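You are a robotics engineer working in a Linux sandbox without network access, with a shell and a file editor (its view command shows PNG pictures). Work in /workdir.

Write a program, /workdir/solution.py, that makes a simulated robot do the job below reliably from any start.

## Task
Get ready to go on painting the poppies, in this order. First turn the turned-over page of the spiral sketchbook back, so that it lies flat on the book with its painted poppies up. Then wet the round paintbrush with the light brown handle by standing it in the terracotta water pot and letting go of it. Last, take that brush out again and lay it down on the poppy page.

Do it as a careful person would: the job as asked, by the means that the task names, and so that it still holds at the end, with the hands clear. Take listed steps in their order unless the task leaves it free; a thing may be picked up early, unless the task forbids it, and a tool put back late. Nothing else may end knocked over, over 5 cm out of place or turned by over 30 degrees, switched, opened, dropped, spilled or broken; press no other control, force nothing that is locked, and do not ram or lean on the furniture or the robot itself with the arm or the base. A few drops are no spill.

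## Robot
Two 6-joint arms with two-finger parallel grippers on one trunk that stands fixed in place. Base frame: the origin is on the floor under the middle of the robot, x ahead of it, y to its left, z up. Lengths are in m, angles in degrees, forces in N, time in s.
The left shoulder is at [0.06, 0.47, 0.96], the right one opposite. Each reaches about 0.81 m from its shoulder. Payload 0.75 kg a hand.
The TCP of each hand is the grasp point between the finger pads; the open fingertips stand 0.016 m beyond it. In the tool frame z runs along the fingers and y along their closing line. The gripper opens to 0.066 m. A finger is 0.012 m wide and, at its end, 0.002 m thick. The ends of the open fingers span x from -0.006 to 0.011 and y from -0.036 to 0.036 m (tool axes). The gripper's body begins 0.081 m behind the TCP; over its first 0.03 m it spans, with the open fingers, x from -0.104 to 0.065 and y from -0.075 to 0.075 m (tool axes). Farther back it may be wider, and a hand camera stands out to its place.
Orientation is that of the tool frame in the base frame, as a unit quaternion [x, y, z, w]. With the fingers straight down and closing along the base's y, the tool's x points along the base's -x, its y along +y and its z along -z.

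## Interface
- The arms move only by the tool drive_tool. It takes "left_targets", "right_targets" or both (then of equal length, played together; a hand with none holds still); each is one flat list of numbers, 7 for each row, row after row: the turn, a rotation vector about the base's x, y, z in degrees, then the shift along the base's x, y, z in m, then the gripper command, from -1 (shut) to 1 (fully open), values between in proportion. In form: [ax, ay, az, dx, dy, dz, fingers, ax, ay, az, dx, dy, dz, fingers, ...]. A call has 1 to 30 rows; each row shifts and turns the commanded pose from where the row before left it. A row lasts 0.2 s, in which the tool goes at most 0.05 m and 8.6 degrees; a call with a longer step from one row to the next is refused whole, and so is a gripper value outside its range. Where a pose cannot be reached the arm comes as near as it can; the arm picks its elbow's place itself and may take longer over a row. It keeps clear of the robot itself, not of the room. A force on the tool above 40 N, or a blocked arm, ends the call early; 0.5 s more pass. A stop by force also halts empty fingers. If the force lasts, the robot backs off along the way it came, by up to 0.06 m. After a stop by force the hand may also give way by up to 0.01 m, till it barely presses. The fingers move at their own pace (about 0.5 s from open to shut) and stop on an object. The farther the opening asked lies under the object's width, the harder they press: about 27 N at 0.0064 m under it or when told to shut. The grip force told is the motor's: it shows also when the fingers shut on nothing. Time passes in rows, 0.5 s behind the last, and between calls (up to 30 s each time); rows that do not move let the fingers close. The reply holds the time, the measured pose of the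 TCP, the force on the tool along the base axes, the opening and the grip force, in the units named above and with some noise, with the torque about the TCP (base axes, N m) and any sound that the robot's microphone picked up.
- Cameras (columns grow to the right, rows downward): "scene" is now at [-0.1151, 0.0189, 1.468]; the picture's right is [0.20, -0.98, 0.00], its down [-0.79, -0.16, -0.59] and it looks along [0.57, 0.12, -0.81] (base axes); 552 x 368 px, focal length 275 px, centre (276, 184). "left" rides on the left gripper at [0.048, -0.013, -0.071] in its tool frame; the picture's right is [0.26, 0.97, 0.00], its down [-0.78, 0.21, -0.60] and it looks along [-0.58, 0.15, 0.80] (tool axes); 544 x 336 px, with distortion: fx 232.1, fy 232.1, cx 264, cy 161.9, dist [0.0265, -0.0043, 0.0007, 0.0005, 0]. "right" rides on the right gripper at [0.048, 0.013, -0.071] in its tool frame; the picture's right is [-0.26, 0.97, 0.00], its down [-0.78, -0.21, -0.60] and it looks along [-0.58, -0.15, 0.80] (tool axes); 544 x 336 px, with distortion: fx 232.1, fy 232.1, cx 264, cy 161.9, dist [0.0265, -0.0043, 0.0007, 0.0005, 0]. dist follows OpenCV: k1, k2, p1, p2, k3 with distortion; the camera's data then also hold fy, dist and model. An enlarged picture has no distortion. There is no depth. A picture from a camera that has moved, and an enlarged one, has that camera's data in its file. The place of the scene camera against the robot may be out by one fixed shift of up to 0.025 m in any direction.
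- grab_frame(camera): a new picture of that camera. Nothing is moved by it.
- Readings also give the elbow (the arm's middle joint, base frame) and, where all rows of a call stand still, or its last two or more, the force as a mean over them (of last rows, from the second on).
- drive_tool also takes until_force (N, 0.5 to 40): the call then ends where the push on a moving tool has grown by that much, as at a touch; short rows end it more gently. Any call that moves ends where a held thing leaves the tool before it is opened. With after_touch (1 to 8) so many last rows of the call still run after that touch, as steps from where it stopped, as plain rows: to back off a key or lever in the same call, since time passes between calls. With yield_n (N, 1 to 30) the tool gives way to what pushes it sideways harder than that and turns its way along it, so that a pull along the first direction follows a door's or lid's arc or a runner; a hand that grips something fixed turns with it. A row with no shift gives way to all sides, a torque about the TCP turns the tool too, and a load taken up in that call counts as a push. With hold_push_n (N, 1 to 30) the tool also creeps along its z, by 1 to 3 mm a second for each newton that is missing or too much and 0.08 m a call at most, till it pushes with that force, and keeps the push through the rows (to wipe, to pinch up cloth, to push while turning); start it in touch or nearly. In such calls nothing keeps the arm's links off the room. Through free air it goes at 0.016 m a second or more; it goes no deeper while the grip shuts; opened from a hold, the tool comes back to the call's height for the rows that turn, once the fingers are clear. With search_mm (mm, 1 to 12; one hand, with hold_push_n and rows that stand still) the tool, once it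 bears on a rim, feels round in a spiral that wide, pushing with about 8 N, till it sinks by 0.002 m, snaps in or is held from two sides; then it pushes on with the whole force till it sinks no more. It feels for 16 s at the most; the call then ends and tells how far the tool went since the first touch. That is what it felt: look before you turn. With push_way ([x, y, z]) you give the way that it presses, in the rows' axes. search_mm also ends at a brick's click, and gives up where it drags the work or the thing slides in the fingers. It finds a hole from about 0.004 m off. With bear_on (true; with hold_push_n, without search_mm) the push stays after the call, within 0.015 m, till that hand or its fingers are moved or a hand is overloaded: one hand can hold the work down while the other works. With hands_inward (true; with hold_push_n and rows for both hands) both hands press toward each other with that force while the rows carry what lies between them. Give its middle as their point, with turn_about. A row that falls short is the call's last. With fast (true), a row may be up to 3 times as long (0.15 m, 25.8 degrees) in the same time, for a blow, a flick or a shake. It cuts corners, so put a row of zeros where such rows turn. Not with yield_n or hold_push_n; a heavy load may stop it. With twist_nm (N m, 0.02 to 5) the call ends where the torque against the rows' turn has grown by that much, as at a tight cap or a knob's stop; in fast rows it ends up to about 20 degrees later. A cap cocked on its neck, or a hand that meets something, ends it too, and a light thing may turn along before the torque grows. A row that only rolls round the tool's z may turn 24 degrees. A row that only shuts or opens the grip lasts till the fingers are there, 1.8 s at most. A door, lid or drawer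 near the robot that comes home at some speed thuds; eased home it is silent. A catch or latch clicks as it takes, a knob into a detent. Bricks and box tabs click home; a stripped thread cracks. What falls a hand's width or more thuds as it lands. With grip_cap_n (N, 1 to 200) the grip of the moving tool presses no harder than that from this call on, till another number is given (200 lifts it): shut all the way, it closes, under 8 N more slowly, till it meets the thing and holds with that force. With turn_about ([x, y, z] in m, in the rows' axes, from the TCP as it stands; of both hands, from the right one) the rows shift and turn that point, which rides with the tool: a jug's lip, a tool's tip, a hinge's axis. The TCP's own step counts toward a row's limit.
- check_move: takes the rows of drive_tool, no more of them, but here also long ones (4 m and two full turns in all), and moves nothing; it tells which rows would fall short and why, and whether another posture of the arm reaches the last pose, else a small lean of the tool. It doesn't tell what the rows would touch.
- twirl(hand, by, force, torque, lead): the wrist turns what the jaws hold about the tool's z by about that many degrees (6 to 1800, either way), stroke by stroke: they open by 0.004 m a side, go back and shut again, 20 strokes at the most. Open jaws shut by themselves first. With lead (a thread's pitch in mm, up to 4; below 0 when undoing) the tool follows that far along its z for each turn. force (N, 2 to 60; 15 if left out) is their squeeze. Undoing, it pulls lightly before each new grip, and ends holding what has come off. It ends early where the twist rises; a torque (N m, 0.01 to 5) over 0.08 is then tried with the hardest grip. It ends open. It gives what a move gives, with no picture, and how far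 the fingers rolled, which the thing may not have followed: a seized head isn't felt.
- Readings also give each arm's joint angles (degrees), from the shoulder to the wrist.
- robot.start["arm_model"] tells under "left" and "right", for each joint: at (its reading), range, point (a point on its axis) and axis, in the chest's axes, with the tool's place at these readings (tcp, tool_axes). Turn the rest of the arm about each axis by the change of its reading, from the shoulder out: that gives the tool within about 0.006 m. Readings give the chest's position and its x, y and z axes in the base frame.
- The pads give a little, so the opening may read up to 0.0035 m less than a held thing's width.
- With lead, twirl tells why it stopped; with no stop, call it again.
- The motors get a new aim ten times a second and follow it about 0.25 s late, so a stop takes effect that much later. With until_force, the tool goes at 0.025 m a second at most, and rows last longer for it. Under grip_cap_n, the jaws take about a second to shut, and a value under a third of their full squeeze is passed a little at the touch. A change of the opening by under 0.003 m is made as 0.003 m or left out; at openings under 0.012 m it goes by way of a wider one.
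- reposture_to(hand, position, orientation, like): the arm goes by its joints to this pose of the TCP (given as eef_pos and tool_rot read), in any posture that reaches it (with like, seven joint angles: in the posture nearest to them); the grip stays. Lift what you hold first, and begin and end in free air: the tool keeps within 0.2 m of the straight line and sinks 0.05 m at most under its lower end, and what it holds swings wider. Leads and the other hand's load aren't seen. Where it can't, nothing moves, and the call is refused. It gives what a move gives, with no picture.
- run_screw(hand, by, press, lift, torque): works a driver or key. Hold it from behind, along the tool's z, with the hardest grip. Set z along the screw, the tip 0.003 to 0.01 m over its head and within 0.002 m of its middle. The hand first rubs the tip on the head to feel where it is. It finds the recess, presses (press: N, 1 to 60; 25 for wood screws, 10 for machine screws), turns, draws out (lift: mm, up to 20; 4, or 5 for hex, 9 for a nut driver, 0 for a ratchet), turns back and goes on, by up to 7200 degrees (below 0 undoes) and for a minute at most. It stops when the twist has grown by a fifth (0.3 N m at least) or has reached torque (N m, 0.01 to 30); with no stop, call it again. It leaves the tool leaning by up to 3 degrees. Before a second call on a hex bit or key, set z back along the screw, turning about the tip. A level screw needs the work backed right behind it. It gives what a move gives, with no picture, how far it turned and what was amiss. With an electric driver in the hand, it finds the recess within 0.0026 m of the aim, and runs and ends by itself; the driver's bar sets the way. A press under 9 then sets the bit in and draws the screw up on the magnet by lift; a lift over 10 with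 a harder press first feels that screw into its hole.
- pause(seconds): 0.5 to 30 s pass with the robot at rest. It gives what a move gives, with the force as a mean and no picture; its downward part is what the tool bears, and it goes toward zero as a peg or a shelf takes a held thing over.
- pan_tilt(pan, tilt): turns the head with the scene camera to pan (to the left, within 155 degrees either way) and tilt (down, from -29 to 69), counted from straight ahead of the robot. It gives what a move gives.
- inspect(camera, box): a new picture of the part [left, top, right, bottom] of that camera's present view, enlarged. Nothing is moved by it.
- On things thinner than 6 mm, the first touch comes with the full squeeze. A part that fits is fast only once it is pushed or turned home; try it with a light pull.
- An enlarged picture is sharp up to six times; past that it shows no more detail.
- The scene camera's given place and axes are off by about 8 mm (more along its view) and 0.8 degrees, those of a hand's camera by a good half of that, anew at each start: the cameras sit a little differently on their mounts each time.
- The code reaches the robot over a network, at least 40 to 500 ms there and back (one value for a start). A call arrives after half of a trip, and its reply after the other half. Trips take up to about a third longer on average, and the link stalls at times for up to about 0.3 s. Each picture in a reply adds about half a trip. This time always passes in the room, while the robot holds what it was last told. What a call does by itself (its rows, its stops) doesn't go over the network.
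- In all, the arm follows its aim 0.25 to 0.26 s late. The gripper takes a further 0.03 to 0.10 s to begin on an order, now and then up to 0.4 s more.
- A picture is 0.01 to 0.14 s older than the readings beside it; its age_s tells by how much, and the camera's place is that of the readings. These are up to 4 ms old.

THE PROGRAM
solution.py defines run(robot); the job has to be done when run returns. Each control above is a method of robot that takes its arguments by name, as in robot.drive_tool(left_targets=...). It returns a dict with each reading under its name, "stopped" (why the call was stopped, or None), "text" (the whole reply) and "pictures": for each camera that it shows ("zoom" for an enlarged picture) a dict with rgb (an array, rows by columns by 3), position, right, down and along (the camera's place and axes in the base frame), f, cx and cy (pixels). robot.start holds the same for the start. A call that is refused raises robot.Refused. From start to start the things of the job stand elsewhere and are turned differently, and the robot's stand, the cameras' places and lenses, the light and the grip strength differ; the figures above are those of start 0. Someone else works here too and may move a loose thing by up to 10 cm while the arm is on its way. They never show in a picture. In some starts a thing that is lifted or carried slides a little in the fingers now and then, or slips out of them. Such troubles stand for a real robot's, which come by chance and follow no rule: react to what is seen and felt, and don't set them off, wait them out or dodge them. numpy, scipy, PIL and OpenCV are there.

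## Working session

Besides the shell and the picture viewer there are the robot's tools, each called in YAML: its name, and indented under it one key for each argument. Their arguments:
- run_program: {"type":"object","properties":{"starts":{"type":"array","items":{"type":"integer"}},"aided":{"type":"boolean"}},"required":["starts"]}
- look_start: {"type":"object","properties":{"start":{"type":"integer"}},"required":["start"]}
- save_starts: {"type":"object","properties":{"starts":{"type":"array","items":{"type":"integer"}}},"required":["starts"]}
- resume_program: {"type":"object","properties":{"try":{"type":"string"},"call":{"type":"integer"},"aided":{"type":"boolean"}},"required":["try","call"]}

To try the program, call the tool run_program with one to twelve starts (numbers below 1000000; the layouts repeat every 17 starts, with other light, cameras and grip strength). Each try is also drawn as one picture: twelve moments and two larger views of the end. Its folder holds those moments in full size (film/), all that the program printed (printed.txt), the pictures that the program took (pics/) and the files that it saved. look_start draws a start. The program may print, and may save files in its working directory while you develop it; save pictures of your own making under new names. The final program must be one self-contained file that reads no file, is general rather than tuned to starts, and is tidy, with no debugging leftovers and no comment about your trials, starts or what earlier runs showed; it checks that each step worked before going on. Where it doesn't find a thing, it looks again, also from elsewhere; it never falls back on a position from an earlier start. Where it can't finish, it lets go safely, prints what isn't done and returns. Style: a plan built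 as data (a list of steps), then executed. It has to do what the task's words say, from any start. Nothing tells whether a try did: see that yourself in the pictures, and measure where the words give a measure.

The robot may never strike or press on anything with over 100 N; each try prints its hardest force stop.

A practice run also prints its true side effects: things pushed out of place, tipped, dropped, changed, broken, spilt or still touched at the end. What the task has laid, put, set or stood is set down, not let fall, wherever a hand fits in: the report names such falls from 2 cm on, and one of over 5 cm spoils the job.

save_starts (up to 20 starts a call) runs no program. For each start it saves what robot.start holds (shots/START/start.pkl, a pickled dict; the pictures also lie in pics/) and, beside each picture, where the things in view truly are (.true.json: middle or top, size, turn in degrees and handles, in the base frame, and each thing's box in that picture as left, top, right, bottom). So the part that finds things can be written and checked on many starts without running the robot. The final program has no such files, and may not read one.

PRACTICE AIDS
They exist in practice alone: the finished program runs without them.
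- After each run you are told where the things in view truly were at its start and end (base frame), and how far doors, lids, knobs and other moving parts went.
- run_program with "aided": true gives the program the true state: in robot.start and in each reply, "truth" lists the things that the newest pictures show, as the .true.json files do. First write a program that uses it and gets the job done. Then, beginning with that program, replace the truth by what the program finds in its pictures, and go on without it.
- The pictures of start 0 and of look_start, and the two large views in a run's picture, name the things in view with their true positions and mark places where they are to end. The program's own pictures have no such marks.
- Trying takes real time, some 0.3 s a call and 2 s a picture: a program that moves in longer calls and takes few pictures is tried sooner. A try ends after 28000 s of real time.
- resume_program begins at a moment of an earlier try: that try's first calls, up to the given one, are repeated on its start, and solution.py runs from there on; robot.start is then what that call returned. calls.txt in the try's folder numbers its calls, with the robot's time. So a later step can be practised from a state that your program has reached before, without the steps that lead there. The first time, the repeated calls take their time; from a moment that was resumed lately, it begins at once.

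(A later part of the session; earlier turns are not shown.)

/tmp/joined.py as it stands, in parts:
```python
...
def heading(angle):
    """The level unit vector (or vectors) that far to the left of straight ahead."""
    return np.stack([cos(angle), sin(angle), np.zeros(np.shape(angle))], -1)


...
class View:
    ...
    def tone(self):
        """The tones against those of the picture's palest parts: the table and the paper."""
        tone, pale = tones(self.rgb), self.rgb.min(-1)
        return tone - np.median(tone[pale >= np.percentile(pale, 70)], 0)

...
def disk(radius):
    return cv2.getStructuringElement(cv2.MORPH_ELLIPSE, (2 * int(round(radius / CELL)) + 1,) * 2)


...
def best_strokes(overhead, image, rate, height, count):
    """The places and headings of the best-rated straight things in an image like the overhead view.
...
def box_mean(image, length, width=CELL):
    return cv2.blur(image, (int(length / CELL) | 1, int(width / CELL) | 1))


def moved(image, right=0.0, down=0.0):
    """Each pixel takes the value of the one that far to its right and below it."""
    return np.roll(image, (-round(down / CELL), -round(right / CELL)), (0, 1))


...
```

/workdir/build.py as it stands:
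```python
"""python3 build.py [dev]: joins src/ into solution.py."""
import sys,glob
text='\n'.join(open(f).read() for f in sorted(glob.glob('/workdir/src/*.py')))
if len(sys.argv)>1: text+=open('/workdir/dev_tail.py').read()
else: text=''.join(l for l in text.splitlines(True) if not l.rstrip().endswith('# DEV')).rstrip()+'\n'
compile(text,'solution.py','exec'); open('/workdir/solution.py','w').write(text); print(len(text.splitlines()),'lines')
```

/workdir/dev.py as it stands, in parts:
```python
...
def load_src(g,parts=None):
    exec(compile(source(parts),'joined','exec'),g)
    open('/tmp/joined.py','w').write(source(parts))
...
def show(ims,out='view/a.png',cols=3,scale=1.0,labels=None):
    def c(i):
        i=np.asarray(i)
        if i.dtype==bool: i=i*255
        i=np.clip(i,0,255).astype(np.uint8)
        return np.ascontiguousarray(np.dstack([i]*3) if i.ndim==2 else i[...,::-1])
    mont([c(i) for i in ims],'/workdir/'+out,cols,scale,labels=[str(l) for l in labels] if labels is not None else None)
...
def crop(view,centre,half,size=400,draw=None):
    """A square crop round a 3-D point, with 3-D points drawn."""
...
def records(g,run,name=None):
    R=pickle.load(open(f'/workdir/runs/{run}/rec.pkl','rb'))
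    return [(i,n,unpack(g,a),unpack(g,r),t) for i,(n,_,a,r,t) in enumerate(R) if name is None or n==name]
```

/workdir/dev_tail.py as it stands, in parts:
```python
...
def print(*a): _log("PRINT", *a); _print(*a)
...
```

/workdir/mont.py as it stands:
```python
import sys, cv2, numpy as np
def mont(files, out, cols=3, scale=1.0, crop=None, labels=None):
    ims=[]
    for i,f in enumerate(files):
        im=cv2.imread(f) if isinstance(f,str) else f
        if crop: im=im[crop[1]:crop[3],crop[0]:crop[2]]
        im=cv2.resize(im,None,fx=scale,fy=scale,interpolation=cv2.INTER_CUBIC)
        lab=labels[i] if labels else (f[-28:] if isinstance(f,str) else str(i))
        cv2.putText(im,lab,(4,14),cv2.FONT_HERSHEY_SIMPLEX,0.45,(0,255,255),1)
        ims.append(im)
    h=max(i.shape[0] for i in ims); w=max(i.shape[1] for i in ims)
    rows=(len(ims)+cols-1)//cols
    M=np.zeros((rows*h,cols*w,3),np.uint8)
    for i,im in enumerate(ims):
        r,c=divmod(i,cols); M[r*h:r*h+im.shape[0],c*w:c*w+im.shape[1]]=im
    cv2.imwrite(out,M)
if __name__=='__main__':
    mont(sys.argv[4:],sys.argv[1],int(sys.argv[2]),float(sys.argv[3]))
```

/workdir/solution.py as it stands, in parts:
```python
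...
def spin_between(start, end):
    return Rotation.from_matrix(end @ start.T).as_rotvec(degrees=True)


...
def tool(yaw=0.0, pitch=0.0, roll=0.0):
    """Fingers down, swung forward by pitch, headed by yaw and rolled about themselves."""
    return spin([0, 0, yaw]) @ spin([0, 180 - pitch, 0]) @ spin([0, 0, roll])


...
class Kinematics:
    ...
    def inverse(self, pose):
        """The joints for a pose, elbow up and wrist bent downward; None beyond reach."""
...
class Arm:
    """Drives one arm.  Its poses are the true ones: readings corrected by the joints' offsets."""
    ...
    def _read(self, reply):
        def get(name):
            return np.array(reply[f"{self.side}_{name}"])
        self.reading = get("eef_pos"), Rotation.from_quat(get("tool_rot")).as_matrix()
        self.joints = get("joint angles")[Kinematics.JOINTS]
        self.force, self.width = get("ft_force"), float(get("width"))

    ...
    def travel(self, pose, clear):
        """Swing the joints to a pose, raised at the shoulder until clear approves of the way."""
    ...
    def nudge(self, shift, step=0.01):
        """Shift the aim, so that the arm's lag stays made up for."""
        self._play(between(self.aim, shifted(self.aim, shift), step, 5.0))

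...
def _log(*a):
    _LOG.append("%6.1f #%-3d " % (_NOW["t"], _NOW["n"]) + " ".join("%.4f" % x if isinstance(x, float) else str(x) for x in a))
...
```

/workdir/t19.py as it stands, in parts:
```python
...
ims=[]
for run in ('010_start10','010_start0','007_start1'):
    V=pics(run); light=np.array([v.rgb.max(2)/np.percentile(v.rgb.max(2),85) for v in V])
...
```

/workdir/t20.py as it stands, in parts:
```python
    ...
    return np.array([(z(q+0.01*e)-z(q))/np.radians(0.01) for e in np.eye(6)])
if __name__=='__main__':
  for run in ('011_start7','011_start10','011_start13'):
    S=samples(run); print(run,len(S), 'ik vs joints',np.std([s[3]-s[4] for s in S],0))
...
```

```bash
cd /workdir && grep -v "  down \|marks" runs/011_start13/log.txt | cut -c1-180 | sed -n 40,200p
```

```text
 116.2 #56      TRUTH poppy page [0.541, -0.031, 0.765] None None -0.0
 116.2 #56      TRUTH sketchbook [0.535, -0.02, 0.761] -61.0 0 
 116.2 #56      HEARD heard: thud
 124.9 #59    r open_to 66 -> 65.9
 133.3 #67  find_book [8] hinge [481.1  71.6 758.7] yaw -60.7 ang 0.0 [0.33, 0.4, 0.34, 0.84] 
 133.3 #67  find_pot [9] foot [ 546.4 -330.9  747.7] [0.96, 0.17, 0.2] 
 133.3 #67  find_lying [10] mid [ 601.8 -235.4  751.2] az 0.9 el 0.0 score 0.607 rivals [0.177, 0.082] 
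 133.3 #68  fit_standing [11] mid [ 525.7 -366.5  837.4] az 154.4 el 75.1 score 0.061 
 133.3 #68  fit_lying [12] mid [ 601.8 -235.4  751.2] az 0.9 el 0.0 score 0.607 
 133.3 #68  == lay the brush ready to be taken by its handle
 147.6 #70    r settle miss [0.1 0.2 1.8] turn 0.1 lead [3.  2.5 0.9] q [ 30.  46.  65. -14.  68.  38.]
 147.6 #72  fit_lying [13] mid [ 601.  -235.5  751.2] az 1.1 el 0.0 score 1.236 
 151.1 #73    r open_to 22 -> 22.1
 152.5 #74    r follow miss [ 1.4  0.6 -3.5] w 22.1 F [5.6 4.2 6.1]
 157.8 #79      TRUTH round paintbrush [0.603, -0.24, 0.754] -90.0 89 
 157.8 #79    r open_to 0 -> 5.3
 159.4 #80      TRUTH round paintbrush [0.593, -0.246, 0.787] -90.0 92 
 159.4 #80    r follow miss [ 9.5  4.5 24.7] w 5.1 F [-1.7 -2.  -8.4]
 164.0 #81      TRUTH round paintbrush [0.424, -0.313, 0.817] 179.0 89 
 165.6 #82      TRUTH round paintbrush [0.425, -0.312, 0.777] 180.0 89 
 165.6 #82    r follow miss [ 1.2 -1.4 -3.8] w 5.1 F [-2.8  0.3  3.2]
 166.6 #83      TRUTH round paintbrush [0.424, -0.315, 0.762] 179.0 89 
 167.6 #84      TRUTH round paintbrush [0.423, -0.315, 0.756] 179.0 89 
 168.7 #85      TRUTH round paintbrush [0.425, -0.314, 0.754] 179.0 90 
 170.6 #87      TRUTH round paintbrush [0.426, -0.314, 0.754] 179.0 90 
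 171.6 #88      TRUTH round paintbrush [0.426, -0.313, 0.754] 179.0 89 
 173.0 #89      TRUTH round paintbrush [0.426, -0.313, 0.753] 179.0 90 
 173.0 #89    r open_to 22 -> 18.9
 174.6 #90      TRUTH round paintbrush [0.426, -0.314, 0.753] -178.0 90 
 174.6 #90    r follow miss [ 8.   4.2 16.3] w 22.2 F [-3.7 -1.  -8.4]
 174.6 #90  == take the brush by its handle
 176.0 #91    r open_to 66 -> 65.8
 180.4 #93    r settle miss [ 2.4 -0.9  1.1] turn 0.4 lead [ 4.  -1.4 -4.1] q [  4.  19. 116.  30.  47.  78.]
 180.4 #95  fit_lying [14] mid [ 423.5 -310.8  751.2] az -87.1 el 0.0 score 0.854 
 182.9 #96    r open_to 22 -> 21.4
 184.3 #97    r follow miss [ 2.7  0.2 -3.2] w 21.4 F [-4.8 -0.6  5.5]
 190.8 #103     TRUTH round paintbrush [0.427, -0.314, 0.753] -179.0 90 
 190.8 #103   r open_to 0 -> 3.5
 192.3 #104     TRUTH round paintbrush [0.418, -0.317, 0.801] -179.0 89 
 192.3 #104   r follow miss [ 7.1  1.6 10.1] w 3.5 F [  1.1   0.8 -10. ]
 192.3 #104 == stand the brush in the pot and let go of it
 199.2 #105     TRUTH round paintbrush [0.527, -0.324, 1.046] -20.0 12 
 201.0 #106     TRUTH round paintbrush [0.543, -0.322, 0.948] -16.0 12 
 202.2 #107     TRUTH round paintbrush [0.547, -0.324, 0.945] -17.0 12 
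 202.2 #107   r settle miss [ 0.4 -0.6  1.7] turn 0.6 lead [ 3.6 -2.8  0.1] q [ -3.  21.  89.  64.  69. -98.]
 202.2 #109 fit_held [15] mid [55.1 -1.7 34. ] az 180.0 el -19.4 score 0.822 [ 1.   3.2  0.3 -1.7]
 202.2 #110 find_pot [16] foot [ 546.6 -330.8  747.7] [0.95, 0.18, 0.95] 
 207.6 #111     TRUTH round paintbrush [0.545, -0.312, 0.835] -17.0 39 
 207.6 #111   r follow miss [4.4 3.4 1.2] w 3.5 F [-19.1  -4.2   1. ]
 208.8 #112     TRUTH round paintbrush [0.549, -0.309, 0.829] -17.0 39 
 208.8 #112   r settle miss [ 1.3 -0.4 -1.1] turn 1.1 lead [5.4 2.3 0.5] q [ 10.  32.  83.  36.  57. -79.]
 210.2 #113     TRUTH round paintbrush [0.547, -0.316, 0.816] -18.0 43 
 210.2 #113   r open_to 30 -> 30.6
 211.8 #114   r follow miss [ 1.8 -0.6 16.4] w 30.6 F [18.7  3.4 -4.1]
 213.2 #115   r open_to 66 -> 65.9
 216.0 #117 find_pot [17] foot [ 546.3 -330.8  747.7] [0.85, 0.19, 0.18] 
 216.0 #119 fit_standing [18] mid [ 548.8 -315.   812.7] az 74.9 el 45.6 score 0.776 
 216.0 #119 == take the brush out again
 221.1 #121   r settle miss [0.9 0.4 0.1] turn 0.5 lead [5.2 2.3 2. ] q [ 10.  29.  80.  28.  63. -72.]
 221.1 #122 find_pot [19] foot [ 546.4 -330.7  747.7] [0.85, 0.19, 0.15] 
 221.1 #124 fit_standing [20] mid [ 549.1 -313.8  813.8] az 75.5 el 45.9 score 0.751 
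 224.6 #125   r open_to 30 -> 30.1
 226.2 #126   r follow miss [ 0.9  3.2 -3.3] w 30.1 F [ 6.5 -0.3  5.8]
 232.2 #131   r settle miss [ 0.3 -0.4  2.2] turn 0.4 lead [5.7 1.5 8.9] q [ 12.  35.  80.  30.  57. -74.]
 233.6 #132     TRUTH round paintbrush [0.548, -0.317, 0.816] -17.0 43 
 233.6 #132   r open_to 0 -> 3.0
 237.0 #133     TRUTH round paintbrush [0.544, -0.324, 0.928] -16.0 22 
 237.0 #133     TRUTH terracotta water pot [0.541, -0.351, 0.795] -145.0 0 
 237.0 #133   r follow miss [ 1.   2.2 19.9] w 3.0 F [-2.5 -0.7 -9.2]
 237.0 #133 == lay the brush on the poppy page
 243.9 #134     TRUTH round paintbrush [0.498, -0.091, 0.904] -158.0 95 
 247.5 #135     TRUTH round paintbrush [0.535, -0.029, 0.828] 149.0 94 
 248.7 #136     TRUTH round paintbrush [0.537, -0.026, 0.83] 149.0 95 
 248.7 #136   r settle miss [ 2.  -0.6  1.6] turn 1.0 lead [6.1 2.  3.7] q [ 38.  43.  71.  11.  49. 157.]
 248.7 #138 fit_held [21] mid [68.7 -0.6 26.1] az 180.0 el -14.4 score 0.487 [ 5.7  4.2  3.1 -0.6]
 248.7 #139 find_book [22] None [0.34, 0.35, 0.35, 0.33] [0.85, 0.19, 0.15] 
 248.7 #139 PRINT Could not lay the brush on the poppy page: the sketchbook is not where it was
 252.6 #140     TRUTH round paintbrush [0.539, -0.027, 0.903] 149.0 93 
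 260.1 #141     TRUTH round paintbrush [0.481, -0.198, 0.9] -47.0 55 
 265.5 #142     TRUTH round paintbrush [0.571, -0.242, 0.809] 74.0 89 
 266.9 #143     TRUTH round paintbrush [0.573, -0.24, 0.781] 74.0 89 
 266.9 #143   r follow miss [ 1.9  1.1 -2.2] w 2.9 F [-3.7 -1.6  4.6]
 267.8 #144     TRUTH round paintbrush [0.576, -0.239, 0.771] 74.0 89 
 268.9 #145     TRUTH round paintbrush [0.576, -0.24, 0.764] 74.0 90 
 269.8 #146     TRUTH round paintbrush [0.575, -0.24, 0.762] 74.0 90 
 274.2 #150     TRUTH round paintbrush [0.575, -0.24, 0.754] 74.0 90 
 274.2 #150   r open_to 22 -> 19.4
 275.8 #151     TRUTH round paintbrush [0.575, -0.24, 0.753] 76.0 90 
 275.8 #151   r follow miss [ 8.4  7.5 19.9] w 21.8 F [ 0.5 -1.5 -9. ]
 277.4 #152   r open_to 66 -> 65.8
 286.7 #160 find_book [23] hinge [481.1  71.7 758.7] yaw -60.7 ang 0.0 [0.33, 0.4, 0.34, 0.84] 
 286.7 #160 find_pot [24] foot [ 540.7 -346.7  747.7] [0.96, 0.17, 0.2] 
 286.7 #160 find_lying [25] mid [ 574.8 -235.9  751.2] az 166.8 el 0.0 score 0.450 rivals [0.165, 0.074] 
 286.7 #161 fit_standing [26] mid [ 556.4 -309.3  837.6] az 148.3 el 76.5 score 0.075 
 286.7 #161 fit_lying [27] mid [ 574.8 -235.9  751.2] az 166.8 el 0.0 score 0.450 
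 286.7 #161 == take the brush out again
 294.8 #162   r open_to 66 -> 65.8
 305.7 #165   r settle miss [0.4 0.4 2. ] turn 1.2 lead [6.4 5.8 0.5] q [  33.   35.   87.  -16.   49. -120.]
 305.7 #167 fit_lying [28] mid [ 574.6 -233.8  751.2] az 167.8 el 0.0 score 0.350 
 308.3 #168   r open_to 22 -> 21.6
 309.7 #169   r follow miss [ 1.3  0.5 -5. ] w 21.6 F [4.1 2.4 5.1]
 316.0 #175     TRUTH round paintbrush [0.576, -0.238, 0.754] 76.0 91 
 316.0 #175   r open_to 0 -> 3.4
 317.6 #176     TRUTH round paintbrush [0.565, -0.244, 0.79] 76.0 89 
 317.6 #176   r follow miss [ 9.2  4.9 19.8] w 3.2 F [-1.9 -1.  -8.4]
 317.6 #176 == lay the brush on the poppy page
 320.3 #177     TRUTH round paintbrush [0.536, -0.034, 0.816] 103.0 90 
 321.5 #178     TRUTH round paintbrush [0.538, -0.03, 0.817] 103.0 91 
 321.5 #178   r settle miss [1.  1.2 1.1] turn 1.4 lead [4.2 6.  2.7] q [  48.   48.   61.  -10.   58. -137.]
 321.5 #180 fit_held [29] mid [54.6 -2.1 31.8] az -180.0 el -18.3 score 0.113 [-0.1 -3.  -0.5 -2.1]
 321.5 #181 find_book [30] hinge [482.5  71.  758.7] yaw -61.2 ang 0.0 [0.35, 0.29, 0.41, 0.7] 
 324.9 #182     TRUTH round paintbrush [0.537, -0.03, 0.791] 103.0 91 
 324.9 #182   r follow miss [ 2.6 -0.2 -2.7] w 3.2 F [3.6 5.2 5.5]
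 325.9 #183     TRUTH round paintbrush [0.537, -0.03, 0.778] 103.0 91 
 326.9 #184     TRUTH round paintbrush [0.536, -0.032, 0.77] 103.0 91 
 327.8 #185     TRUTH round paintbrush [0.539, -0.03, 0.771] 103.0 92 
 328.8 #186     TRUTH round paintbrush [0.539, -0.029, 0.771] 103.0 92 
 330.2 #187     TRUTH poppy page [0.541, -0.03, 0.765] None None -0.0
 330.2 #187     TRUTH round paintbrush [0.54, -0.029, 0.77] 103.0 90 
 330.2 #187     TRUTH sketchbook [0.535, -0.019, 0.761] -61.0 0 
 330.2 #187   r open_to 22 -> 22.2
 331.8 #188     TRUTH poppy page [0.538, -0.034, 0.765] None None -0.0
 331.8 #188     TRUTH round paintbrush [0.537, -0.032, 0.77] 104.0 90 
 331.8 #188     TRUTH sketchbook [0.532, -0.023, 0.761] -61.0 0 
 331.8 #188   r follow miss [ 6.   9.6 28.9] w 22.2 F [ 0.5  1.1 -7.9]
 333.2 #189   r open_to 66 -> 65.9
 343.8 #197 find_book [31] hinge [479.7  68.2 758.7] yaw 106.8 ang 158.5 [0.41, 0.4, 0.41, 0.34, 0.94] 
 343.8 #197 find_pot [32] foot [ 540.7 -346.6  747.7] [0.96, 0.17, 0.22] 
 343.8 #197 find_lying [33] mid [547.  -26.4 751.2] az -164.8 el 0.0 score 0.370 rivals [0.167, 0.101] 
 343.8 #198 fit_standing [34] mid [ 555.1 -308.9  838.1] az 145.3 el 77.7 score 0.069 
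 343.8 #198 fit_lying [35] mid [547.  -26.4 751.2] az -164.8 el 0.0 score 0.370 
 343.8 #198 PRINT Could not lay the brush on the poppy page: the poppies do not show on the book
 351.4 #199   r open_to 66 -> 65.9
 352.6 #200   r open_to 66 -> 65.9
 354.3 #207 find_book [36] hinge [480.6  68.  758.7] yaw 107.2 ang 159.1 [0.41, 0.39, 0.41, 0.35, 0.95] 
 354.3 #207 find_pot [37] foot [ 540.7 -346.6  747.7] [0.96, 0.17, 0.19] 
 354.3 #207 find_lying [38] mid [547.  -26.4 751.2] az -164.8 el 0.0 score 0.374 rivals [0.174, 0.098] 
 354.3 #208 fit_standing [39] mid [ 553.8 -307.5  838.2] az 150.6 el 80.9 score 0.077 
 354.3 #208 fit_lying [40] mid [547.  -26.4 751.2] az -164.8 el 0.0 score 0.374 
 354.3 #208 == take the brush out again
 361.9 #209   r open_to 66 -> 65.9
 368.5 #211   r settle miss [0.3 0.8 3.7] turn 0.8 lead [ 2.6  7.5 11.2] q [ 48.  54.  50. -14.  66.  41.]
 368.5 #213 fit_lying [41] mid [544.3 -27.7 751.2] az -164.5 el 0.0 score 0.751 
 371.0 #214   r open_to 22 -> 22.2
 372.4 #215   r follow miss [2.  2.6 2.8] w 21.8 F [11.7 16.5  9.5]
 373.4 #216     TRUTH poppy page [0.539, -0.033, 0.765] None None -0.0
 373.4 #216     TRUTH round paintbrush [0.538, -0.031, 0.77] 104.0 90 
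 373.4 #216     TRUTH sketchbook [0.533, -0.022, 0.761] -61.0 0 
 374.4 #217     TRUTH poppy page [0.543, -0.029, 0.765] None None -0.0
 374.4 #217     TRUTH round paintbrush [0.542, -0.028, 0.77] 104.0 90 
 374.4 #217     TRUTH sketchbook [0.537, -0.018, 0.761] -61.0 0 
 375.3 #218     TRUTH poppy page [0.544, -0.028, 0.765] None None -0.0
 375.3 #218     TRUTH round paintbrush [0.543, -0.026, 0.77] 104.0 90 
 375.3 #218     TRUTH sketchbook [0.538, -0.017, 0.761] -61.0 0 
 376.6 #219     TRUTH poppy page [0.546, -0.026, 0.765] None None -0.0
 376.6 #219     TRUTH round paintbrush [0.545, -0.025, 0.77] 104.0 90 
 376.6 #219     TRUTH sketchbook [0.54, -0.016, 0.761] -61.0 0 
 376.6 #219     STOPPED stopped in row 1 (right hand): the force on the tool passed its limit at 40 N (the readings are from after the stop); the commanded pose is now the measured
 376.6 #219 PRINT Could not take the brush out again: the right arm was stopped: stopped in row 1 (right hand): the force on the tool passed its limit at 40 N (the readings are fro
 377.7 #220   r open_to 22 -> 21.8
 379.3 #221     TRUTH poppy page [0.545, -0.014, 0.765] None None -0.0
```

```bash
cd /workdir && cat > t22.py <<'E'
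from dev import *
load_src(globals())
ims=[];lab=[]
for run,idx in (('011_start13',(31,22,30)),('011_start10',(22,30,23))):
    for i,n,a,r,t in records(globals(),run,'find_book'):
        if i in idx:
            o=a[0]; ims.append(crop(o,[0.56,-0.02,0.76],0.3,460)); lab.append(f'{run} {i}')
show(ims,cols=3,labels=lab)
E
python3 t22.py
```

```text
(no output)
```

View /workdir/view/a.png

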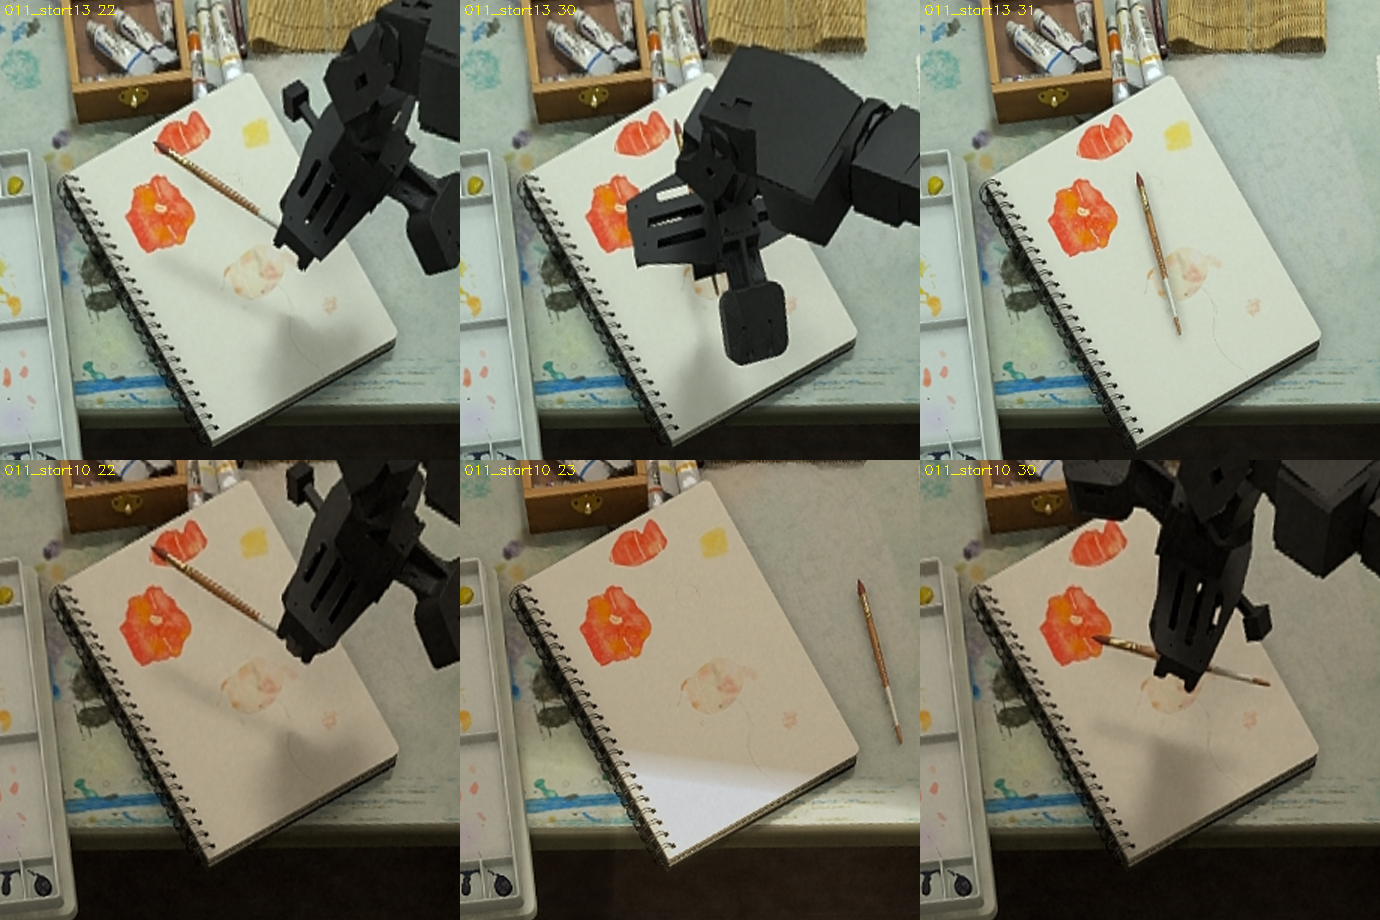

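```bash
cd /workdir && cat > t23.py <<'E'
from dev import *
load_src(globals())
np.set_printoptions(precision=1,suppress=True,linewidth=200)
def cases():
    for run in ('010_start0','011_start7','011_start10','011_start13'):
        for i,n,a,r,t in records(globals(),run,'find_book'):
            yield run,i,a[0],r,t
def rate(wire):
    stripe = box_mean(wire, 0.28, 0.018)
    return [stripe - np.maximum(moved(stripe, down=0.026), moved(stripe, down=-0.026))]
if __name__=='__main__':
  for run,i,o,r,t in cases():
    c=np.array(t['sketchbook']['centre']); 
    light = np.ascontiguousarray(o.tone[..., 0])
    paper = cv2.morphologyEx(light, cv2.MORPH_CLOSE, disk(0.012))
    wire = np.clip(paper - light, 0, 0.6) * (paper > -0.4)
    h=c-0.1*heading(-61)
    print(run,i,[(((p-h)@heading(29)*1000).round(),((p-h)@heading(-61)*1000).round(),a) for p,a in best_strokes(o,wire,rate,0.7645,4)].__repr__().replace('np.float64',''))
E
python3 t23.py
```

```text
010_start0 0 [((-1.0), (10.0), 30), ((60.0), (13.0), 21), ((238.0), (-135.0), 96), ((229.0), (-113.0), 93)]
010_start0 1 [((-4.0), (3.0), 27), ((77.0), (7.0), 21), ((32.0), (3.0), 36), ((235.0), (-141.0), 96)]
010_start0 6 [((7.0), (3.0), 27), ((54.0), (5.0), 21), ((225.0), (153.0), 84), ((234.0), (-141.0), 96)]
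010_start0 7 [((34.0), (0.0), 27), ((-6.0), (1.0), 33), ((-105.0), (6.0), 36), ((-123.0), (560.0), 153)]
010_start0 22 [((36.0), (1.0), 27), ((-5.0), (-0.0), 33), ((227.0), (148.0), 84), ((-105.0), (7.0), 36)]
010_start0 23 [((30.0), (-1.0), 27), ((8.0), (1.0), 24), ((-105.0), (6.0), 36), ((-122.0), (559.0), 153)]
011_start7 0 [((-22.0), (-11.0), 27), ((1.0), (-9.0), 33), ((32.0), (-7.0), 21), ((205.0), (-132.0), 93)]
011_start7 2 [((14.0), (-2.0), 27), ((241.0), (-146.0), 96), ((75.0), (2.0), 21), ((-110.0), (572.0), 150)]
011_start7 7 [((2.0), (-2.0), 27), ((72.0), (2.0), 21), ((241.0), (-146.0), 96), ((233.0), (-123.0), 93)]
011_start7 8 [((45.0), (-5.0), 27), ((13.0), (-5.0), 30), ((-63.0), (-186.0), 90), ((-42.0), (-221.0), 87)]
011_start7 22 [((44.0), (-6.0), 27), ((-21.0), (-258.0), 90), ((61.0), (-119.0), 102), ((233.0), (149.0), 84)]
011_start7 24 [((-61.0), (-188.0), 90), ((-42.0), (-223.0), 87), ((-23.0), (-280.0), 102), ((275.0), (88.0), 84)]
011_start10 0 [((-3.0), (-12.0), 30), ((52.0), (-9.0), 24), ((238.0), (-157.0), 96), ((228.0), (-135.0), 93)]
011_start10 2 [((-9.0), (-17.0), 30), ((11.0), (-14.0), 24), ((229.0), (-162.0), 96), ((-164.0), (139.0), 120)]
011_start10 7 [((-7.0), (-15.0), 30), ((40.0), (-13.0), 24), ((63.0), (-11.0), 21), ((228.0), (-162.0), 96)]
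011_start10 8 [((16.0), (-20.0), 30), ((-11.0), (-18.0), 33), ((-163.0), (139.0), 120), ((-161.0), (61.0), 117)]
011_start10 22 [((17.0), (-18.0), 30), ((197.0), (168.0), 84), ((-113.0), (-11.0), 36), ((44.0), (-133.0), 102)]
011_start10 23 [((16.0), (-20.0), 30), ((-11.0), (-18.0), 33), ((-163.0), (139.0), 120), ((-161.0), (61.0), 117)]
011_start10 30 [((17.0), (-19.0), 30), ((-115.0), (-10.0), 36), ((44.0), (-132.0), 102), ((-45.0), (-258.0), 90)]
011_start13 0 [((-41.0), (-36.0), 30), ((188.0), (-181.0), 96), ((180.0), (-160.0), 93), ((81.0), (-27.0), 21)]
011_start13 2 [((-6.0), (-11.0), 30), ((22.0), (-9.0), 36), ((228.0), (-157.0), 96), ((220.0), (-135.0), 93)]
011_start13 7 [((4.0), (-11.0), 30), ((28.0), (-9.0), 36), ((227.0), (-157.0), 96), ((77.0), (-6.0), 21)]
011_start13 8 [((18.0), (-13.0), 30), ((-6.0), (-13.0), 24), ((-110.0), (-5.0), 36), ((-53.0), (-246.0), 102)]
011_start13 22 [((18.0), (-14.0), 30), ((-22.0), (-13.0), 24), ((-111.0), (-4.0), 36), ((218.0), (141.0), 84)]
011_start13 23 [((18.0), (-13.0), 30), ((-6.0), (-13.0), 24), ((-110.0), (-5.0), 36), ((-119.0), (552.0), 153)]
011_start13 30 [((18.0), (-14.0), 30), ((-7.0), (-12.0), 24), ((-111.0), (-4.0), 36), ((-37.0), (-261.0), 90)]
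011_start13 31 [((21.0), (-14.0), 30), ((-23.0), (-13.0), 24), ((-107.0), (-5.0), 36), ((-115.0), (551.0), 153)]
011_start13 36 [((21.0), (-14.0), 30), ((-23.0), (-13.0), 24), ((-107.0), (-5.0), 36), ((-115.0), (551.0), 153)]
011_start13 42 [((23.0), (-11.0), 24), ((-8.0), (-14.0), 30), ((-90.0), (-10.0), 33), ((-156.0), (60.0), 114)]
011_start13 49 [((21.0), (-11.0), 24), ((-9.0), (-14.0), 30), ((-88.0), (-176.0), 93), ((-93.0), (-7.0), 36)]
011_start13 50 [((22.0), (-13.0), 27), ((-5.0), (-12.0), 30), ((-162.0), (132.0), 117), ((-110.0), (-10.0), 33)]
```

```bash
cd /workdir && python3 build.py dev && cat >> solution.py <<'E'

def _run(robot):
    arm = Arm(robot, "right"); out = []
    pos, rot = np.array([0.5, -0.45, 1.0]), tool()
    r = robot.reposture_to(hand="right", position=[float(v) for v in pos], orientation=[float(v) for v in Rotation.from_matrix(rot).as_quat()], like=[float(v) for v in robot.start["right_joint angles"]])
    arm._read(r); arm.aim = pos, rot
    _log(r["text"][:900]); _log("lag", (arm.aim[0] - arm.reading[0]) * 1000, spin_between(arm.reading[1], arm.aim[1]))
    for base in ((np.array([0.44, -0.31, 0.97]), tool(0, 10, 90)), (np.array([0.62, -0.24, 0.97]), tool(10, 10, -150)), (np.array([0.55, -0.3, 0.99]), tool(30, 20, 0))):
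        arm.travel(base, lambda p: True)
        for d in ([0, 0, -.04], [0, 0, .04], [.04, 0, 0], [-.04, 0, 0], [0, .04, 0], [0, -.04, 0], [0, 0, .04], [0, 0, -.04]):
            q0 = arm.kin.inverse(arm.aim); arm.nudge(np.array(d), step=0.02); q1 = arm.kin.inverse(arm.aim)
            _log("dq", q1 - q0, "lag", np.array2string(q1 - arm.joints, precision=2), "mm", (arm.aim[0] - arm.reading[0]) * 1000)
E
```

```text
1568 lines
```

run_program:
  starts: [0,10]

```text
start 0: the program crashed; ended at 17 s after 10 calls; force stops 0; side effects: none; picture: runs/013_start0/film.png
truly, at the start (base frame, m): poppy page middle [0.387, 0.155, 0.811], turned to 152.0 degrees (shut 0.0, open 160.0); round paintbrush middle [0.552, -0.24, 0.753], turned -90.0 degrees; terracotta water pot middle [0.398, -0.291, 0.795], turned -100.0 degrees; sketchbook middle [0.484, -0.022, 0.761], turned -61.0 degrees; palette lid middle [0.416, 0.262, 0.754], turned -84.0 degrees; paint palette middle [0.417, 0.267, 0.765], turned -84.0 degrees
truly, at the end (base frame, m): poppy page middle [0.387, 0.155, 0.811], turned to 152.0 degrees (shut 0.0, open 160.0); round paintbrush middle [0.552, -0.24, 0.753], turned -90.0 degrees; terracotta water pot middle [0.398, -0.291, 0.795], turned -100.0 degrees; sketchbook middle [0.484, -0.022, 0.761], turned -61.0 degrees; dryer switch middle [0.486, -0.498, 0.795], slid to -0.0 (shut 0.0, open 0.012); cordless hair dryer middle [0.486, -0.539, 0.779], turned -90.0 degrees; poppy study card middle [0.65, -0.33, 0.75], turned -86.0 degrees; palette lid middle [0.416, 0.262, 0.754], turned -84.0 degrees; paint palette middle [0.417, 0.267, 0.765], turned -84.0 degrees; sponge middle [0.685, -0.56, 0.766]; blank watercolour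 card middle [0.78, -0.34, 0.75], turned -93.0 degrees; deep yellow paint tube middle [0.707, -0.023, 0.755], turned -75.0 degrees; bamboo slats middle [0.821, -0.189, 0.763], turned to 62.3 degrees (shut 62.0, open 0.0)
truly, parts that move: poppy page turns from 0 (shut) to 160 (open) degrees: 152 at the start, 152 to 152 on the way, 152 at the end; bamboo slats turns from 115 (shut) to 0 (open) degrees: 115.5 at the start, 115.5 to 115.5 on the way, 115.5 at the end; bamboo slats turns from 62 (shut) to 0 (open) degrees: 62.3 at the start, 62.3 to 62.3 on the way, 62.3 at the end; bamboo slats turns from 30 (shut) to 0 (open) degrees: -0 at the start, -0 to -0 on the way, -0 at the end; bamboo slats turns from 30 (shut) to 0 (open) degrees: 2.3 at the start, 2.3 to 2.3 on the way, 2.3 at the end; bamboo slats turns from 30 (shut) to 0 (open) degrees: 0 at the start, 0 to 0 on the way, 0 at the end; dryer switch slides from 0 (shut) to 12 (open) mm: -0 at the start, -0 to -0 on the way, -0 at the end; bamboo slats turns from 62 (shut) to 0 (open) degrees: 62.3 at the start, 62.3 to 62.3 on the way, 62.3 at the end
Traceback (most recent call last):
  File "solution.py", line 1564, in run
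    try: _run(_Robot(robot))
         ~~~~^^^^^^^^^^^^^^^
  File "solution.py", line 1577, in _run
    arm.travel(base, lambda p: True)
    ~~~~~~~~~~^^^^^^^^^^^^^^^^^^^^^^
  File "solution.py", line 219, in travel
    raise Trouble("a pose is out of reach")
<run_path>.Trouble: a pose is out of reach

start 10: the program crashed; ended at 20 s after 10 calls; force stops 0; side effects: none; picture: runs/013_start10/film.png
truly, at the start (base frame, m): poppy page middle [0.487, 0.155, 0.811], turned to 152.0 degrees (shut 0.0, open 160.0); round paintbrush middle [0.652, -0.24, 0.753], turned -90.0 degrees; terracotta water pot middle [0.614, -0.347, 0.795], turned -18.0 degrees; sketchbook middle [0.584, -0.022, 0.761], turned -61.0 degrees
truly, at the end (base frame, m): poppy page middle [0.487, 0.155, 0.811], turned to 152.0 degrees (shut 0.0, open 160.0); round paintbrush middle [0.652, -0.24, 0.753], turned -90.0 degrees; terracotta water pot middle [0.614, -0.347, 0.795], turned -18.0 degrees; sketchbook middle [0.584, -0.022, 0.761], turned -61.0 degrees; dryer switch middle [0.586, -0.498, 0.795], slid to -0.0 (shut 0.0, open 0.012); cordless hair dryer middle [0.586, -0.539, 0.779], turned -90.0 degrees; poppy study card middle [0.75, -0.33, 0.75], turned -86.0 degrees
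truly, parts that move: poppy page turns from 0 (shut) to 160 (open) degrees: 152 at the start, 152 to 152 on the way, 152 at the end; dryer switch slides from 0 (shut) to 12 (open) mm: -0 at the start, -0 to -0 on the way, -0 at the end
Traceback (most recent call last):
  File "solution.py", line 1564, in run
    try: _run(_Robot(robot))
         ~~~~^^^^^^^^^^^^^^^
  File "solution.py", line 1577, in _run
    arm.travel(base, lambda p: True)
    ~~~~~~~~~~^^^^^^^^^^^^^^^^^^^^^^
  File "solution.py", line 219, in travel
    raise Trouble("a pose is out of reach")
<run_path>.Trouble: a pose is out of reach
```

```bash
cd /workdir && grep -v "^left\|^chest\|TEXT" runs/013_start0/log.txt | head -24 | cut -c1-200; grep "lag" runs/013_start10/log.txt | cut -c1-200; sed -i 's/(np.array(\[0.62, -0.24, 0.97\]), tool(10, 10, -150))/(np.array([0.56, -0.26, 0.95]), tool(10, 20, -150))/; s/(np.array(\[0.55, -0.3, 0.99\]), tool(30, 20, 0))/(np.array([0.5, -0.3, 0.97]), tool(30, 20, 0))/' solution.py
```

```text
   1.7 #1   clock: 1.7
right_eef_pos: [0.4991, -0.449, 0.9984]
right_tool_rot: [-0.001, 1.0, 0.0, -0.003]
right_ft_force: [1.7, 0.4, 6.5]
right_moment: [-0.09, 0.35, -0.01]
right_width: 0.0659
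right_grip_force: 0.1
right_joint angles: [2.7, 16.6, 0.0, 79.7, 0.0, 84.1, 2.6]
right_elbow: [0.2019, -0.4629, 1.231]
head pan, tilt: [11.7, 54.1]
   1.7 #1   lag [ 0.9 -1.   1.6] [ 0.  -0.3 -0.1]
   8.0 #3   dq [ 0.   2.6  4.7 -0.3 -7.2  0.7] lag [ 0.24  0.08 -0.06 -0.32 -0.23  0.62] mm [1.1 0.9 0.3]
   9.4 #4   dq [ 0.  -2.6 -4.7  0.3  7.2 -0.7] lag [ 0.14 -1.68 -0.83 -0.09  0.08 -0.06] mm [ 3.2  2.6 16.7]
  10.6 #5   dq [-2.3  6.7 -9.2  0.5  2.3 -2.6] lag [ 0.03  0.08 -0.91 -0.1   0.12 -0.01] mm [3.8 1.5 4.5]
  11.9 #6   dq [ 2.3 -6.7  9.2 -0.5 -2.3  2.6] lag [ 0.14 -1.88 -0.13 -0.29 -0.32  0.24] mm [ 1.3  0.9 14. ]
  13.1 #7   dq [ 5.2  3.3 -4.5 -0.8  1.6  5.4] lag [ 0.16 -0.15 -1.03 -0.41  0.48  0.23] mm [2.9 2.2 6.9]
  14.3 #8   dq [-5.2 -3.3  4.5  0.8 -1.6 -5.4] lag [-0.06 -1.98 -0.23 -0.09 -0.02 -0.16] mm [ 1.5 -0.1 15.6]
  15.6 #9   dq [ 0.  -1.7 -5.7  0.2  7.3 -0.6] lag [ 0.04 -1.84 -1.01 -0.06  0.39 -0.18] mm [ 1.5  1.2 19. ]
  17.0 #10  dq [ 0.   1.7  5.7 -0.2 -7.3  0.6] lag [ 0.04 -0.18 -0.23 -0.29 -0.22  0.04] mm [2.  0.2 2.6]
  17.0 #10  Traceback (most recent call last):
  File "solution.py", line 1564, in run
    try: _run(_Robot(robot))
         ~~~~^^^^^^^^^^^^^^^
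  File "solution.py", line 1577, in _run
   1.7 #1   lag [ 3.9 -2.   5.5] [ 0.1 -1.   0. ]
   8.6 #3   dq [ 0.   2.6  4.7 -0.3 -7.2  0.7] lag [ 0.19 -0.28  0.39 -0.22 -0.52  0.58] mm [-0.5  0.4  0.3]
  10.4 #4   dq [ 0.  -2.6 -4.7  0.3  7.2 -0.7] lag [ 0.19 -2.24 -0.68  0.11  0.18  0.09] mm [ 2.   2.3 19.3]
  12.0 #5   dq [-2.3  6.7 -9.2  0.5  2.3 -2.7] lag [-0.22 -0.18 -0.96  0.2   0.33 -0.26] mm [ 3.7 -0.3  7. ]
  13.6 #6   dq [ 2.3 -6.7  9.2 -0.5 -2.3  2.7] lag [ 0.09 -2.24 -0.08 -0.09  0.18  0.09] mm [-0.4  0.1 16.5]
  15.1 #7   dq [ 5.2  3.3 -4.5 -0.8  1.6  5.4] lag [ 0.2  -0.3  -0.89 -0.21  0.29  0.18] mm [2.6 1.9 6.9]
  16.6 #8   dq [-5.2 -3.3  4.5  0.8 -1.6 -5.4] lag [-0.21 -1.94  0.02  0.11 -0.12 -0.21] mm [ 0.9 -1.2 14.4]
  18.4 #9   dq [ 0.  -1.7 -5.7  0.2  7.3 -0.6] lag [-0.11 -1.9  -1.06  0.14  0.29 -0.12] mm [ 2.4  0.2 19.1]
  20.2 #10  dq [ 0.   1.7  5.7 -0.2 -7.3  0.6] lag [-0.11 -0.24  0.32 -0.09 -0.32  0.29] mm [-0.2 -1.5  0.1]
```

run_program:
  starts: [3]
  aided: true

```text
start 3: the program ran to its end; ended at 59 s after 29 calls; force stops 0; side effects: none; picture: runs/014_start3/film.png
truly, at the start (base frame, m): poppy page middle [0.487, 0.155, 0.811], turned to 152.0 degrees (shut 0.0, open 160.0); round paintbrush middle [0.652, -0.24, 0.753], turned -90.0 degrees; terracotta water pot middle [0.513, -0.347, 0.795], turned 43.0 degrees; sketchbook middle [0.584, -0.022, 0.761], turned -61.0 degrees
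truly, at the end (base frame, m): poppy page middle [0.487, 0.155, 0.811], turned to 152.0 degrees (shut 0.0, open 160.0); round paintbrush middle [0.652, -0.24, 0.753], turned -90.0 degrees; terracotta water pot middle [0.513, -0.347, 0.795], turned 43.0 degrees; sketchbook middle [0.584, -0.022, 0.761], turned -61.0 degrees; dryer switch middle [0.586, -0.498, 0.795], slid to -0.0 (shut 0.0, open 0.012); cordless hair dryer middle [0.586, -0.539, 0.779], turned -90.0 degrees; poppy study card middle [0.75, -0.33, 0.75], turned -86.0 degrees; sponge middle [0.785, -0.56, 0.766]; blank watercolour card middle [0.88, -0.34, 0.75], turned -93.0 degrees
truly, parts that move: poppy page turns from 0 (shut) to 160 (open) degrees: 152 at the start, 152 to 152 on the way, 152 at the end; bamboo slats turns from 62 (shut) to 0 (open) degrees: 62.3 at the start, 62.3 to 62.3 on the way, 62.3 at the end; bamboo slats turns from 115 (shut) to 0 (open) degrees: 115.5 at the start, 115.5 to 115.5 on the way, 115.5 at the end; bamboo slats turns from 30 (shut) to 0 (open) degrees: 2.3 at the start, 2.3 to 2.3 on the way, 2.3 at the end; bamboo slats turns from 30 (shut) to 0 (open) degrees: -0 at the start, -0 to -0 on the way, -0 at the end; bamboo slats turns from 30 (shut) to 0 (open) degrees: 0 at the start, 0 to 0 on the way, 0 at the end; bamboo slats turns from 34 (shut) to 0 (open) degrees: 33.7 at the start, 33.7 to 33.7 on the way, 33.7 at the end; dryer switch slides from 0 (shut) to 12 (open) mm: -0 at the start, -0 to -0 on the way, -0 at the end
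```

```bash
cd /workdir && grep "lag" runs/014_start3/log.txt | cut -c1-200
```

```text
   1.8 #1   lag [ 0.5 -1.3  1. ] [-0.1 -0.3  0.1]
   8.4 #3   dq [ 0.   2.6  4.7 -0.3 -7.2  0.7] lag [ 0.28  0.02  0.01 -0.33 -0.14  0.55] mm [-0.2  1.1 -0. ]
  10.0 #4   dq [ 0.  -2.6 -4.7  0.3  7.2 -0.7] lag [ 0.28 -1.84 -1.06 -0.1   0.37  0.06] mm [ 3.3  3.2 19.2]
  11.4 #5   dq [-2.3  6.7 -9.2  0.5  2.3 -2.6] lag [-0.23  0.12 -1.04  0.09  0.21 -0.39] mm [4.4 0.2 4.5]
  12.8 #6   dq [ 2.3 -6.7  9.2 -0.5 -2.3  2.6] lag [ 0.18 -1.84  0.04 -0.2  -0.43  0.06] mm [ 0.6  1.2 13. ]
  14.2 #7   dq [ 5.2  3.3 -4.5 -0.8  1.6  5.4] lag [ 0.2   0.19 -1.06 -0.22  0.27  0.05] mm [3.4 3.2 4.9]
  15.6 #8   dq [-5.2 -3.3  4.5  0.8 -1.6 -5.4] lag [-0.22 -2.04 -0.06  0.1  -0.03 -0.34] mm [ 0.7 -1.4 15.2]
  17.2 #9   dq [ 0.  -1.7 -5.7  0.2  7.3 -0.6] lag [-0.12 -2.   -1.14  0.03  0.48 -0.25] mm [ 1.8  0.2 20.6]
  18.8 #10  dq [ 0.   1.7  5.7 -0.2 -7.3  0.6] lag [-0.12 -0.34 -0.16 -0.2  -0.13  0.06] mm [ 1.4 -1.1  2.9]
  30.8 #13  dq [ 0.   2.2  4.2 -0.5 -6.5  0.9] lag [ 0.01 -0.29  0.16 -0.38 -0.33  0.4 ] mm [ 1.  -0.9  2.1]
  32.4 #14  dq [ 0.   0.2 -3.1  0.5  6.1 -0.8] lag [ 0.01  0.03 -0.09 -0.06 -0.01  0.12] mm [0. 0. 0.]
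  34.0 #15  dq [ -1.8   7.7 -13.2   0.9   5.3  -2.7] lag [-0.13  2.3  -0.26 -0.17  0.2  -0.03] mm [  0.   -2.2 -21.8]
  35.6 #16  dq [ 1.8 -7.7 13.2 -0.9 -5.3  2.7] lag [ 0.21  0.03  1.01 -0.26 -0.61  0.42] mm [-3.1 -0.2 -5.4]
  37.1 #17  dq [ 4.2  3.6 -6.1 -1.1  3.   4.3] lag [ 0.09  2.45 -0.12 -0.01  0.04  0.27] mm [ -1.1   0.7 -22.4]
  38.7 #18  dq [-4.2 -3.6  6.1  1.1 -3.  -4.3] lag [-0.09 -0.07  1.01 -0.06 -0.61  0.22] mm [-2.3 -2.  -5.5]
  40.3 #19  dq [ 0.  -1.9 -4.7  0.4  6.6 -0.8] lag [ 0.01 -0.75  1.27 -0.09 -0.52  0.17] mm [-3.2 -1.9 -0.9]
  41.9 #20  dq [ 0.   1.9  4.7 -0.4 -6.6  0.8] lag [ 0.01  1.13  1.51 -0.26 -0.91  0.42] mm [ -3.7  -2.8 -19. ]
  48.9 #22  dq [ 0.   2.6  4.5  0.5 -7.  -0.7] lag [-1.56 -0.33  6.51  4.42 -8.83 -4.11] mm [ -3.   -2.6 -25.9]
  50.5 #23  dq [ 0.  -2.6 -4.5 -0.5  7.   0.7] lag [-1.46 -2.8   6.26  3.85 -8.24 -3.48] mm [-1.7 -1.6 -6.1]
  52.1 #24  dq [ -1.7   7.  -10.2   0.5   3.3  -1.7] lag [-1.31 -1.    6.55  3.88 -8.19 -3.5 ] mm [ -0.5  -1.  -22.4]
  53.5 #25  dq [ 1.7 -7.  10.2 -0.5 -3.3  1.7] lag [-1.06 -2.9   7.16  3.65 -8.54 -3.48] mm [ -5.1  -0.7 -10.3]
  54.9 #26  dq [ 5.2  2.8 -3.9 -2.2  0.9  6.2] lag [-0.81 -0.94  6.53  3.17 -8.44 -2.61] mm [ -2.2   1.7 -22.8]
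  56.2 #27  dq [-5.2 -2.8  3.9  2.2 -0.9 -6.2] lag [-1.46 -2.9   7.26  3.95 -8.64 -3.78] mm [ -4.7  -3.  -10.8]
  57.7 #28  dq [ 0.  -1.7 -5.5 -0.3  7.2  0.6] lag [-1.36 -3.58  6.96  3.52 -8.16 -3.16] mm [-3.5 -1.7 -5.2]
  59.2 #29  dq [ 0.   1.7  5.5  0.3 -7.2 -0.6] lag [-1.36 -1.9   7.36  3.85 -8.64 -3.68] mm [ -4.8  -2.2 -20. ]
```

```bash
cd /workdir && sed -n '/#10 /,/#23 /p' runs/014_start3/log.txt | cut -c1-520
```

```text
  18.8 #10      TEXT ["right joints allow a turn about the tool's z of: [50.0, -290.0]"]
  18.8 #10  dq [ 0.   1.7  5.7 -0.2 -7.3  0.6] lag [-0.12 -0.34 -0.16 -0.2  -0.13  0.06] mm [ 1.4 -1.1  2.9]
  25.6 #11      TEXT ["right joints allow a turn about the tool's z of: [230.0, -110.0]"]
  29.2 #12      TEXT ["right joints allow a turn about the tool's z of: [300.0, -40.0]"]
  30.8 #13  dq [ 0.   2.2  4.2 -0.5 -6.5  0.9] lag [ 0.01 -0.29  0.16 -0.38 -0.33  0.4 ] mm [ 1.  -0.9  2.1]
  32.4 #14  dq [ 0.   0.2 -3.1  0.5  6.1 -0.8] lag [ 0.01  0.03 -0.09 -0.06 -0.01  0.12] mm [0. 0. 0.]
  34.0 #15      TEXT ["right joints allow a turn about the tool's z of: [310.0, -40.0]"]
  34.0 #15  dq [ -1.8   7.7 -13.2   0.9   5.3  -2.7] lag [-0.13  2.3  -0.26 -0.17  0.2  -0.03] mm [  0.   -2.2 -21.8]
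  35.6 #16      TEXT ["right joints allow a turn about the tool's z of: [300.0, -40.0]"]
  35.6 #16  dq [ 1.8 -7.7 13.2 -0.9 -5.3  2.7] lag [ 0.21  0.03  1.01 -0.26 -0.61  0.42] mm [-3.1 -0.2 -5.4]
  37.1 #17  dq [ 4.2  3.6 -6.1 -1.1  3.   4.3] lag [ 0.09  2.45 -0.12 -0.01  0.04  0.27] mm [ -1.1   0.7 -22.4]
  38.7 #18  dq [-4.2 -3.6  6.1  1.1 -3.  -4.3] lag [-0.09 -0.07  1.01 -0.06 -0.61  0.22] mm [-2.3 -2.  -5.5]
  40.3 #19      TEXT ["right joints allow a turn about the tool's z of: [310.0, -40.0]"]
  40.3 #19  dq [ 0.  -1.9 -4.7  0.4  6.6 -0.8] lag [ 0.01 -0.75  1.27 -0.09 -0.52  0.17] mm [-3.2 -1.9 -0.9]
  41.9 #20      TEXT ["right joints allow a turn about the tool's z of: [300.0, -40.0]"]
  41.9 #20  dq [ 0.   1.9  4.7 -0.4 -6.6  0.8] lag [ 0.01  1.13  1.51 -0.26 -0.91  0.42] mm [ -3.7  -2.8 -19. ]
  47.3 #21      TEXT ["right joints allow a turn about the tool's z of: [180.0, -160.0]"]
  48.9 #22  dq [ 0.   2.6  4.5  0.5 -7.  -0.7] lag [-1.56 -0.33  6.51  4.42 -8.83 -4.11] mm [ -3.   -2.6 -25.9]
  50.5 #23  dq [ 0.  -2.6 -4.5 -0.5  7.   0.7] lag [-1.46 -2.8   6.26  3.85 -8.24 -3.48] mm [-1.7 -1.6 -6.1]
```

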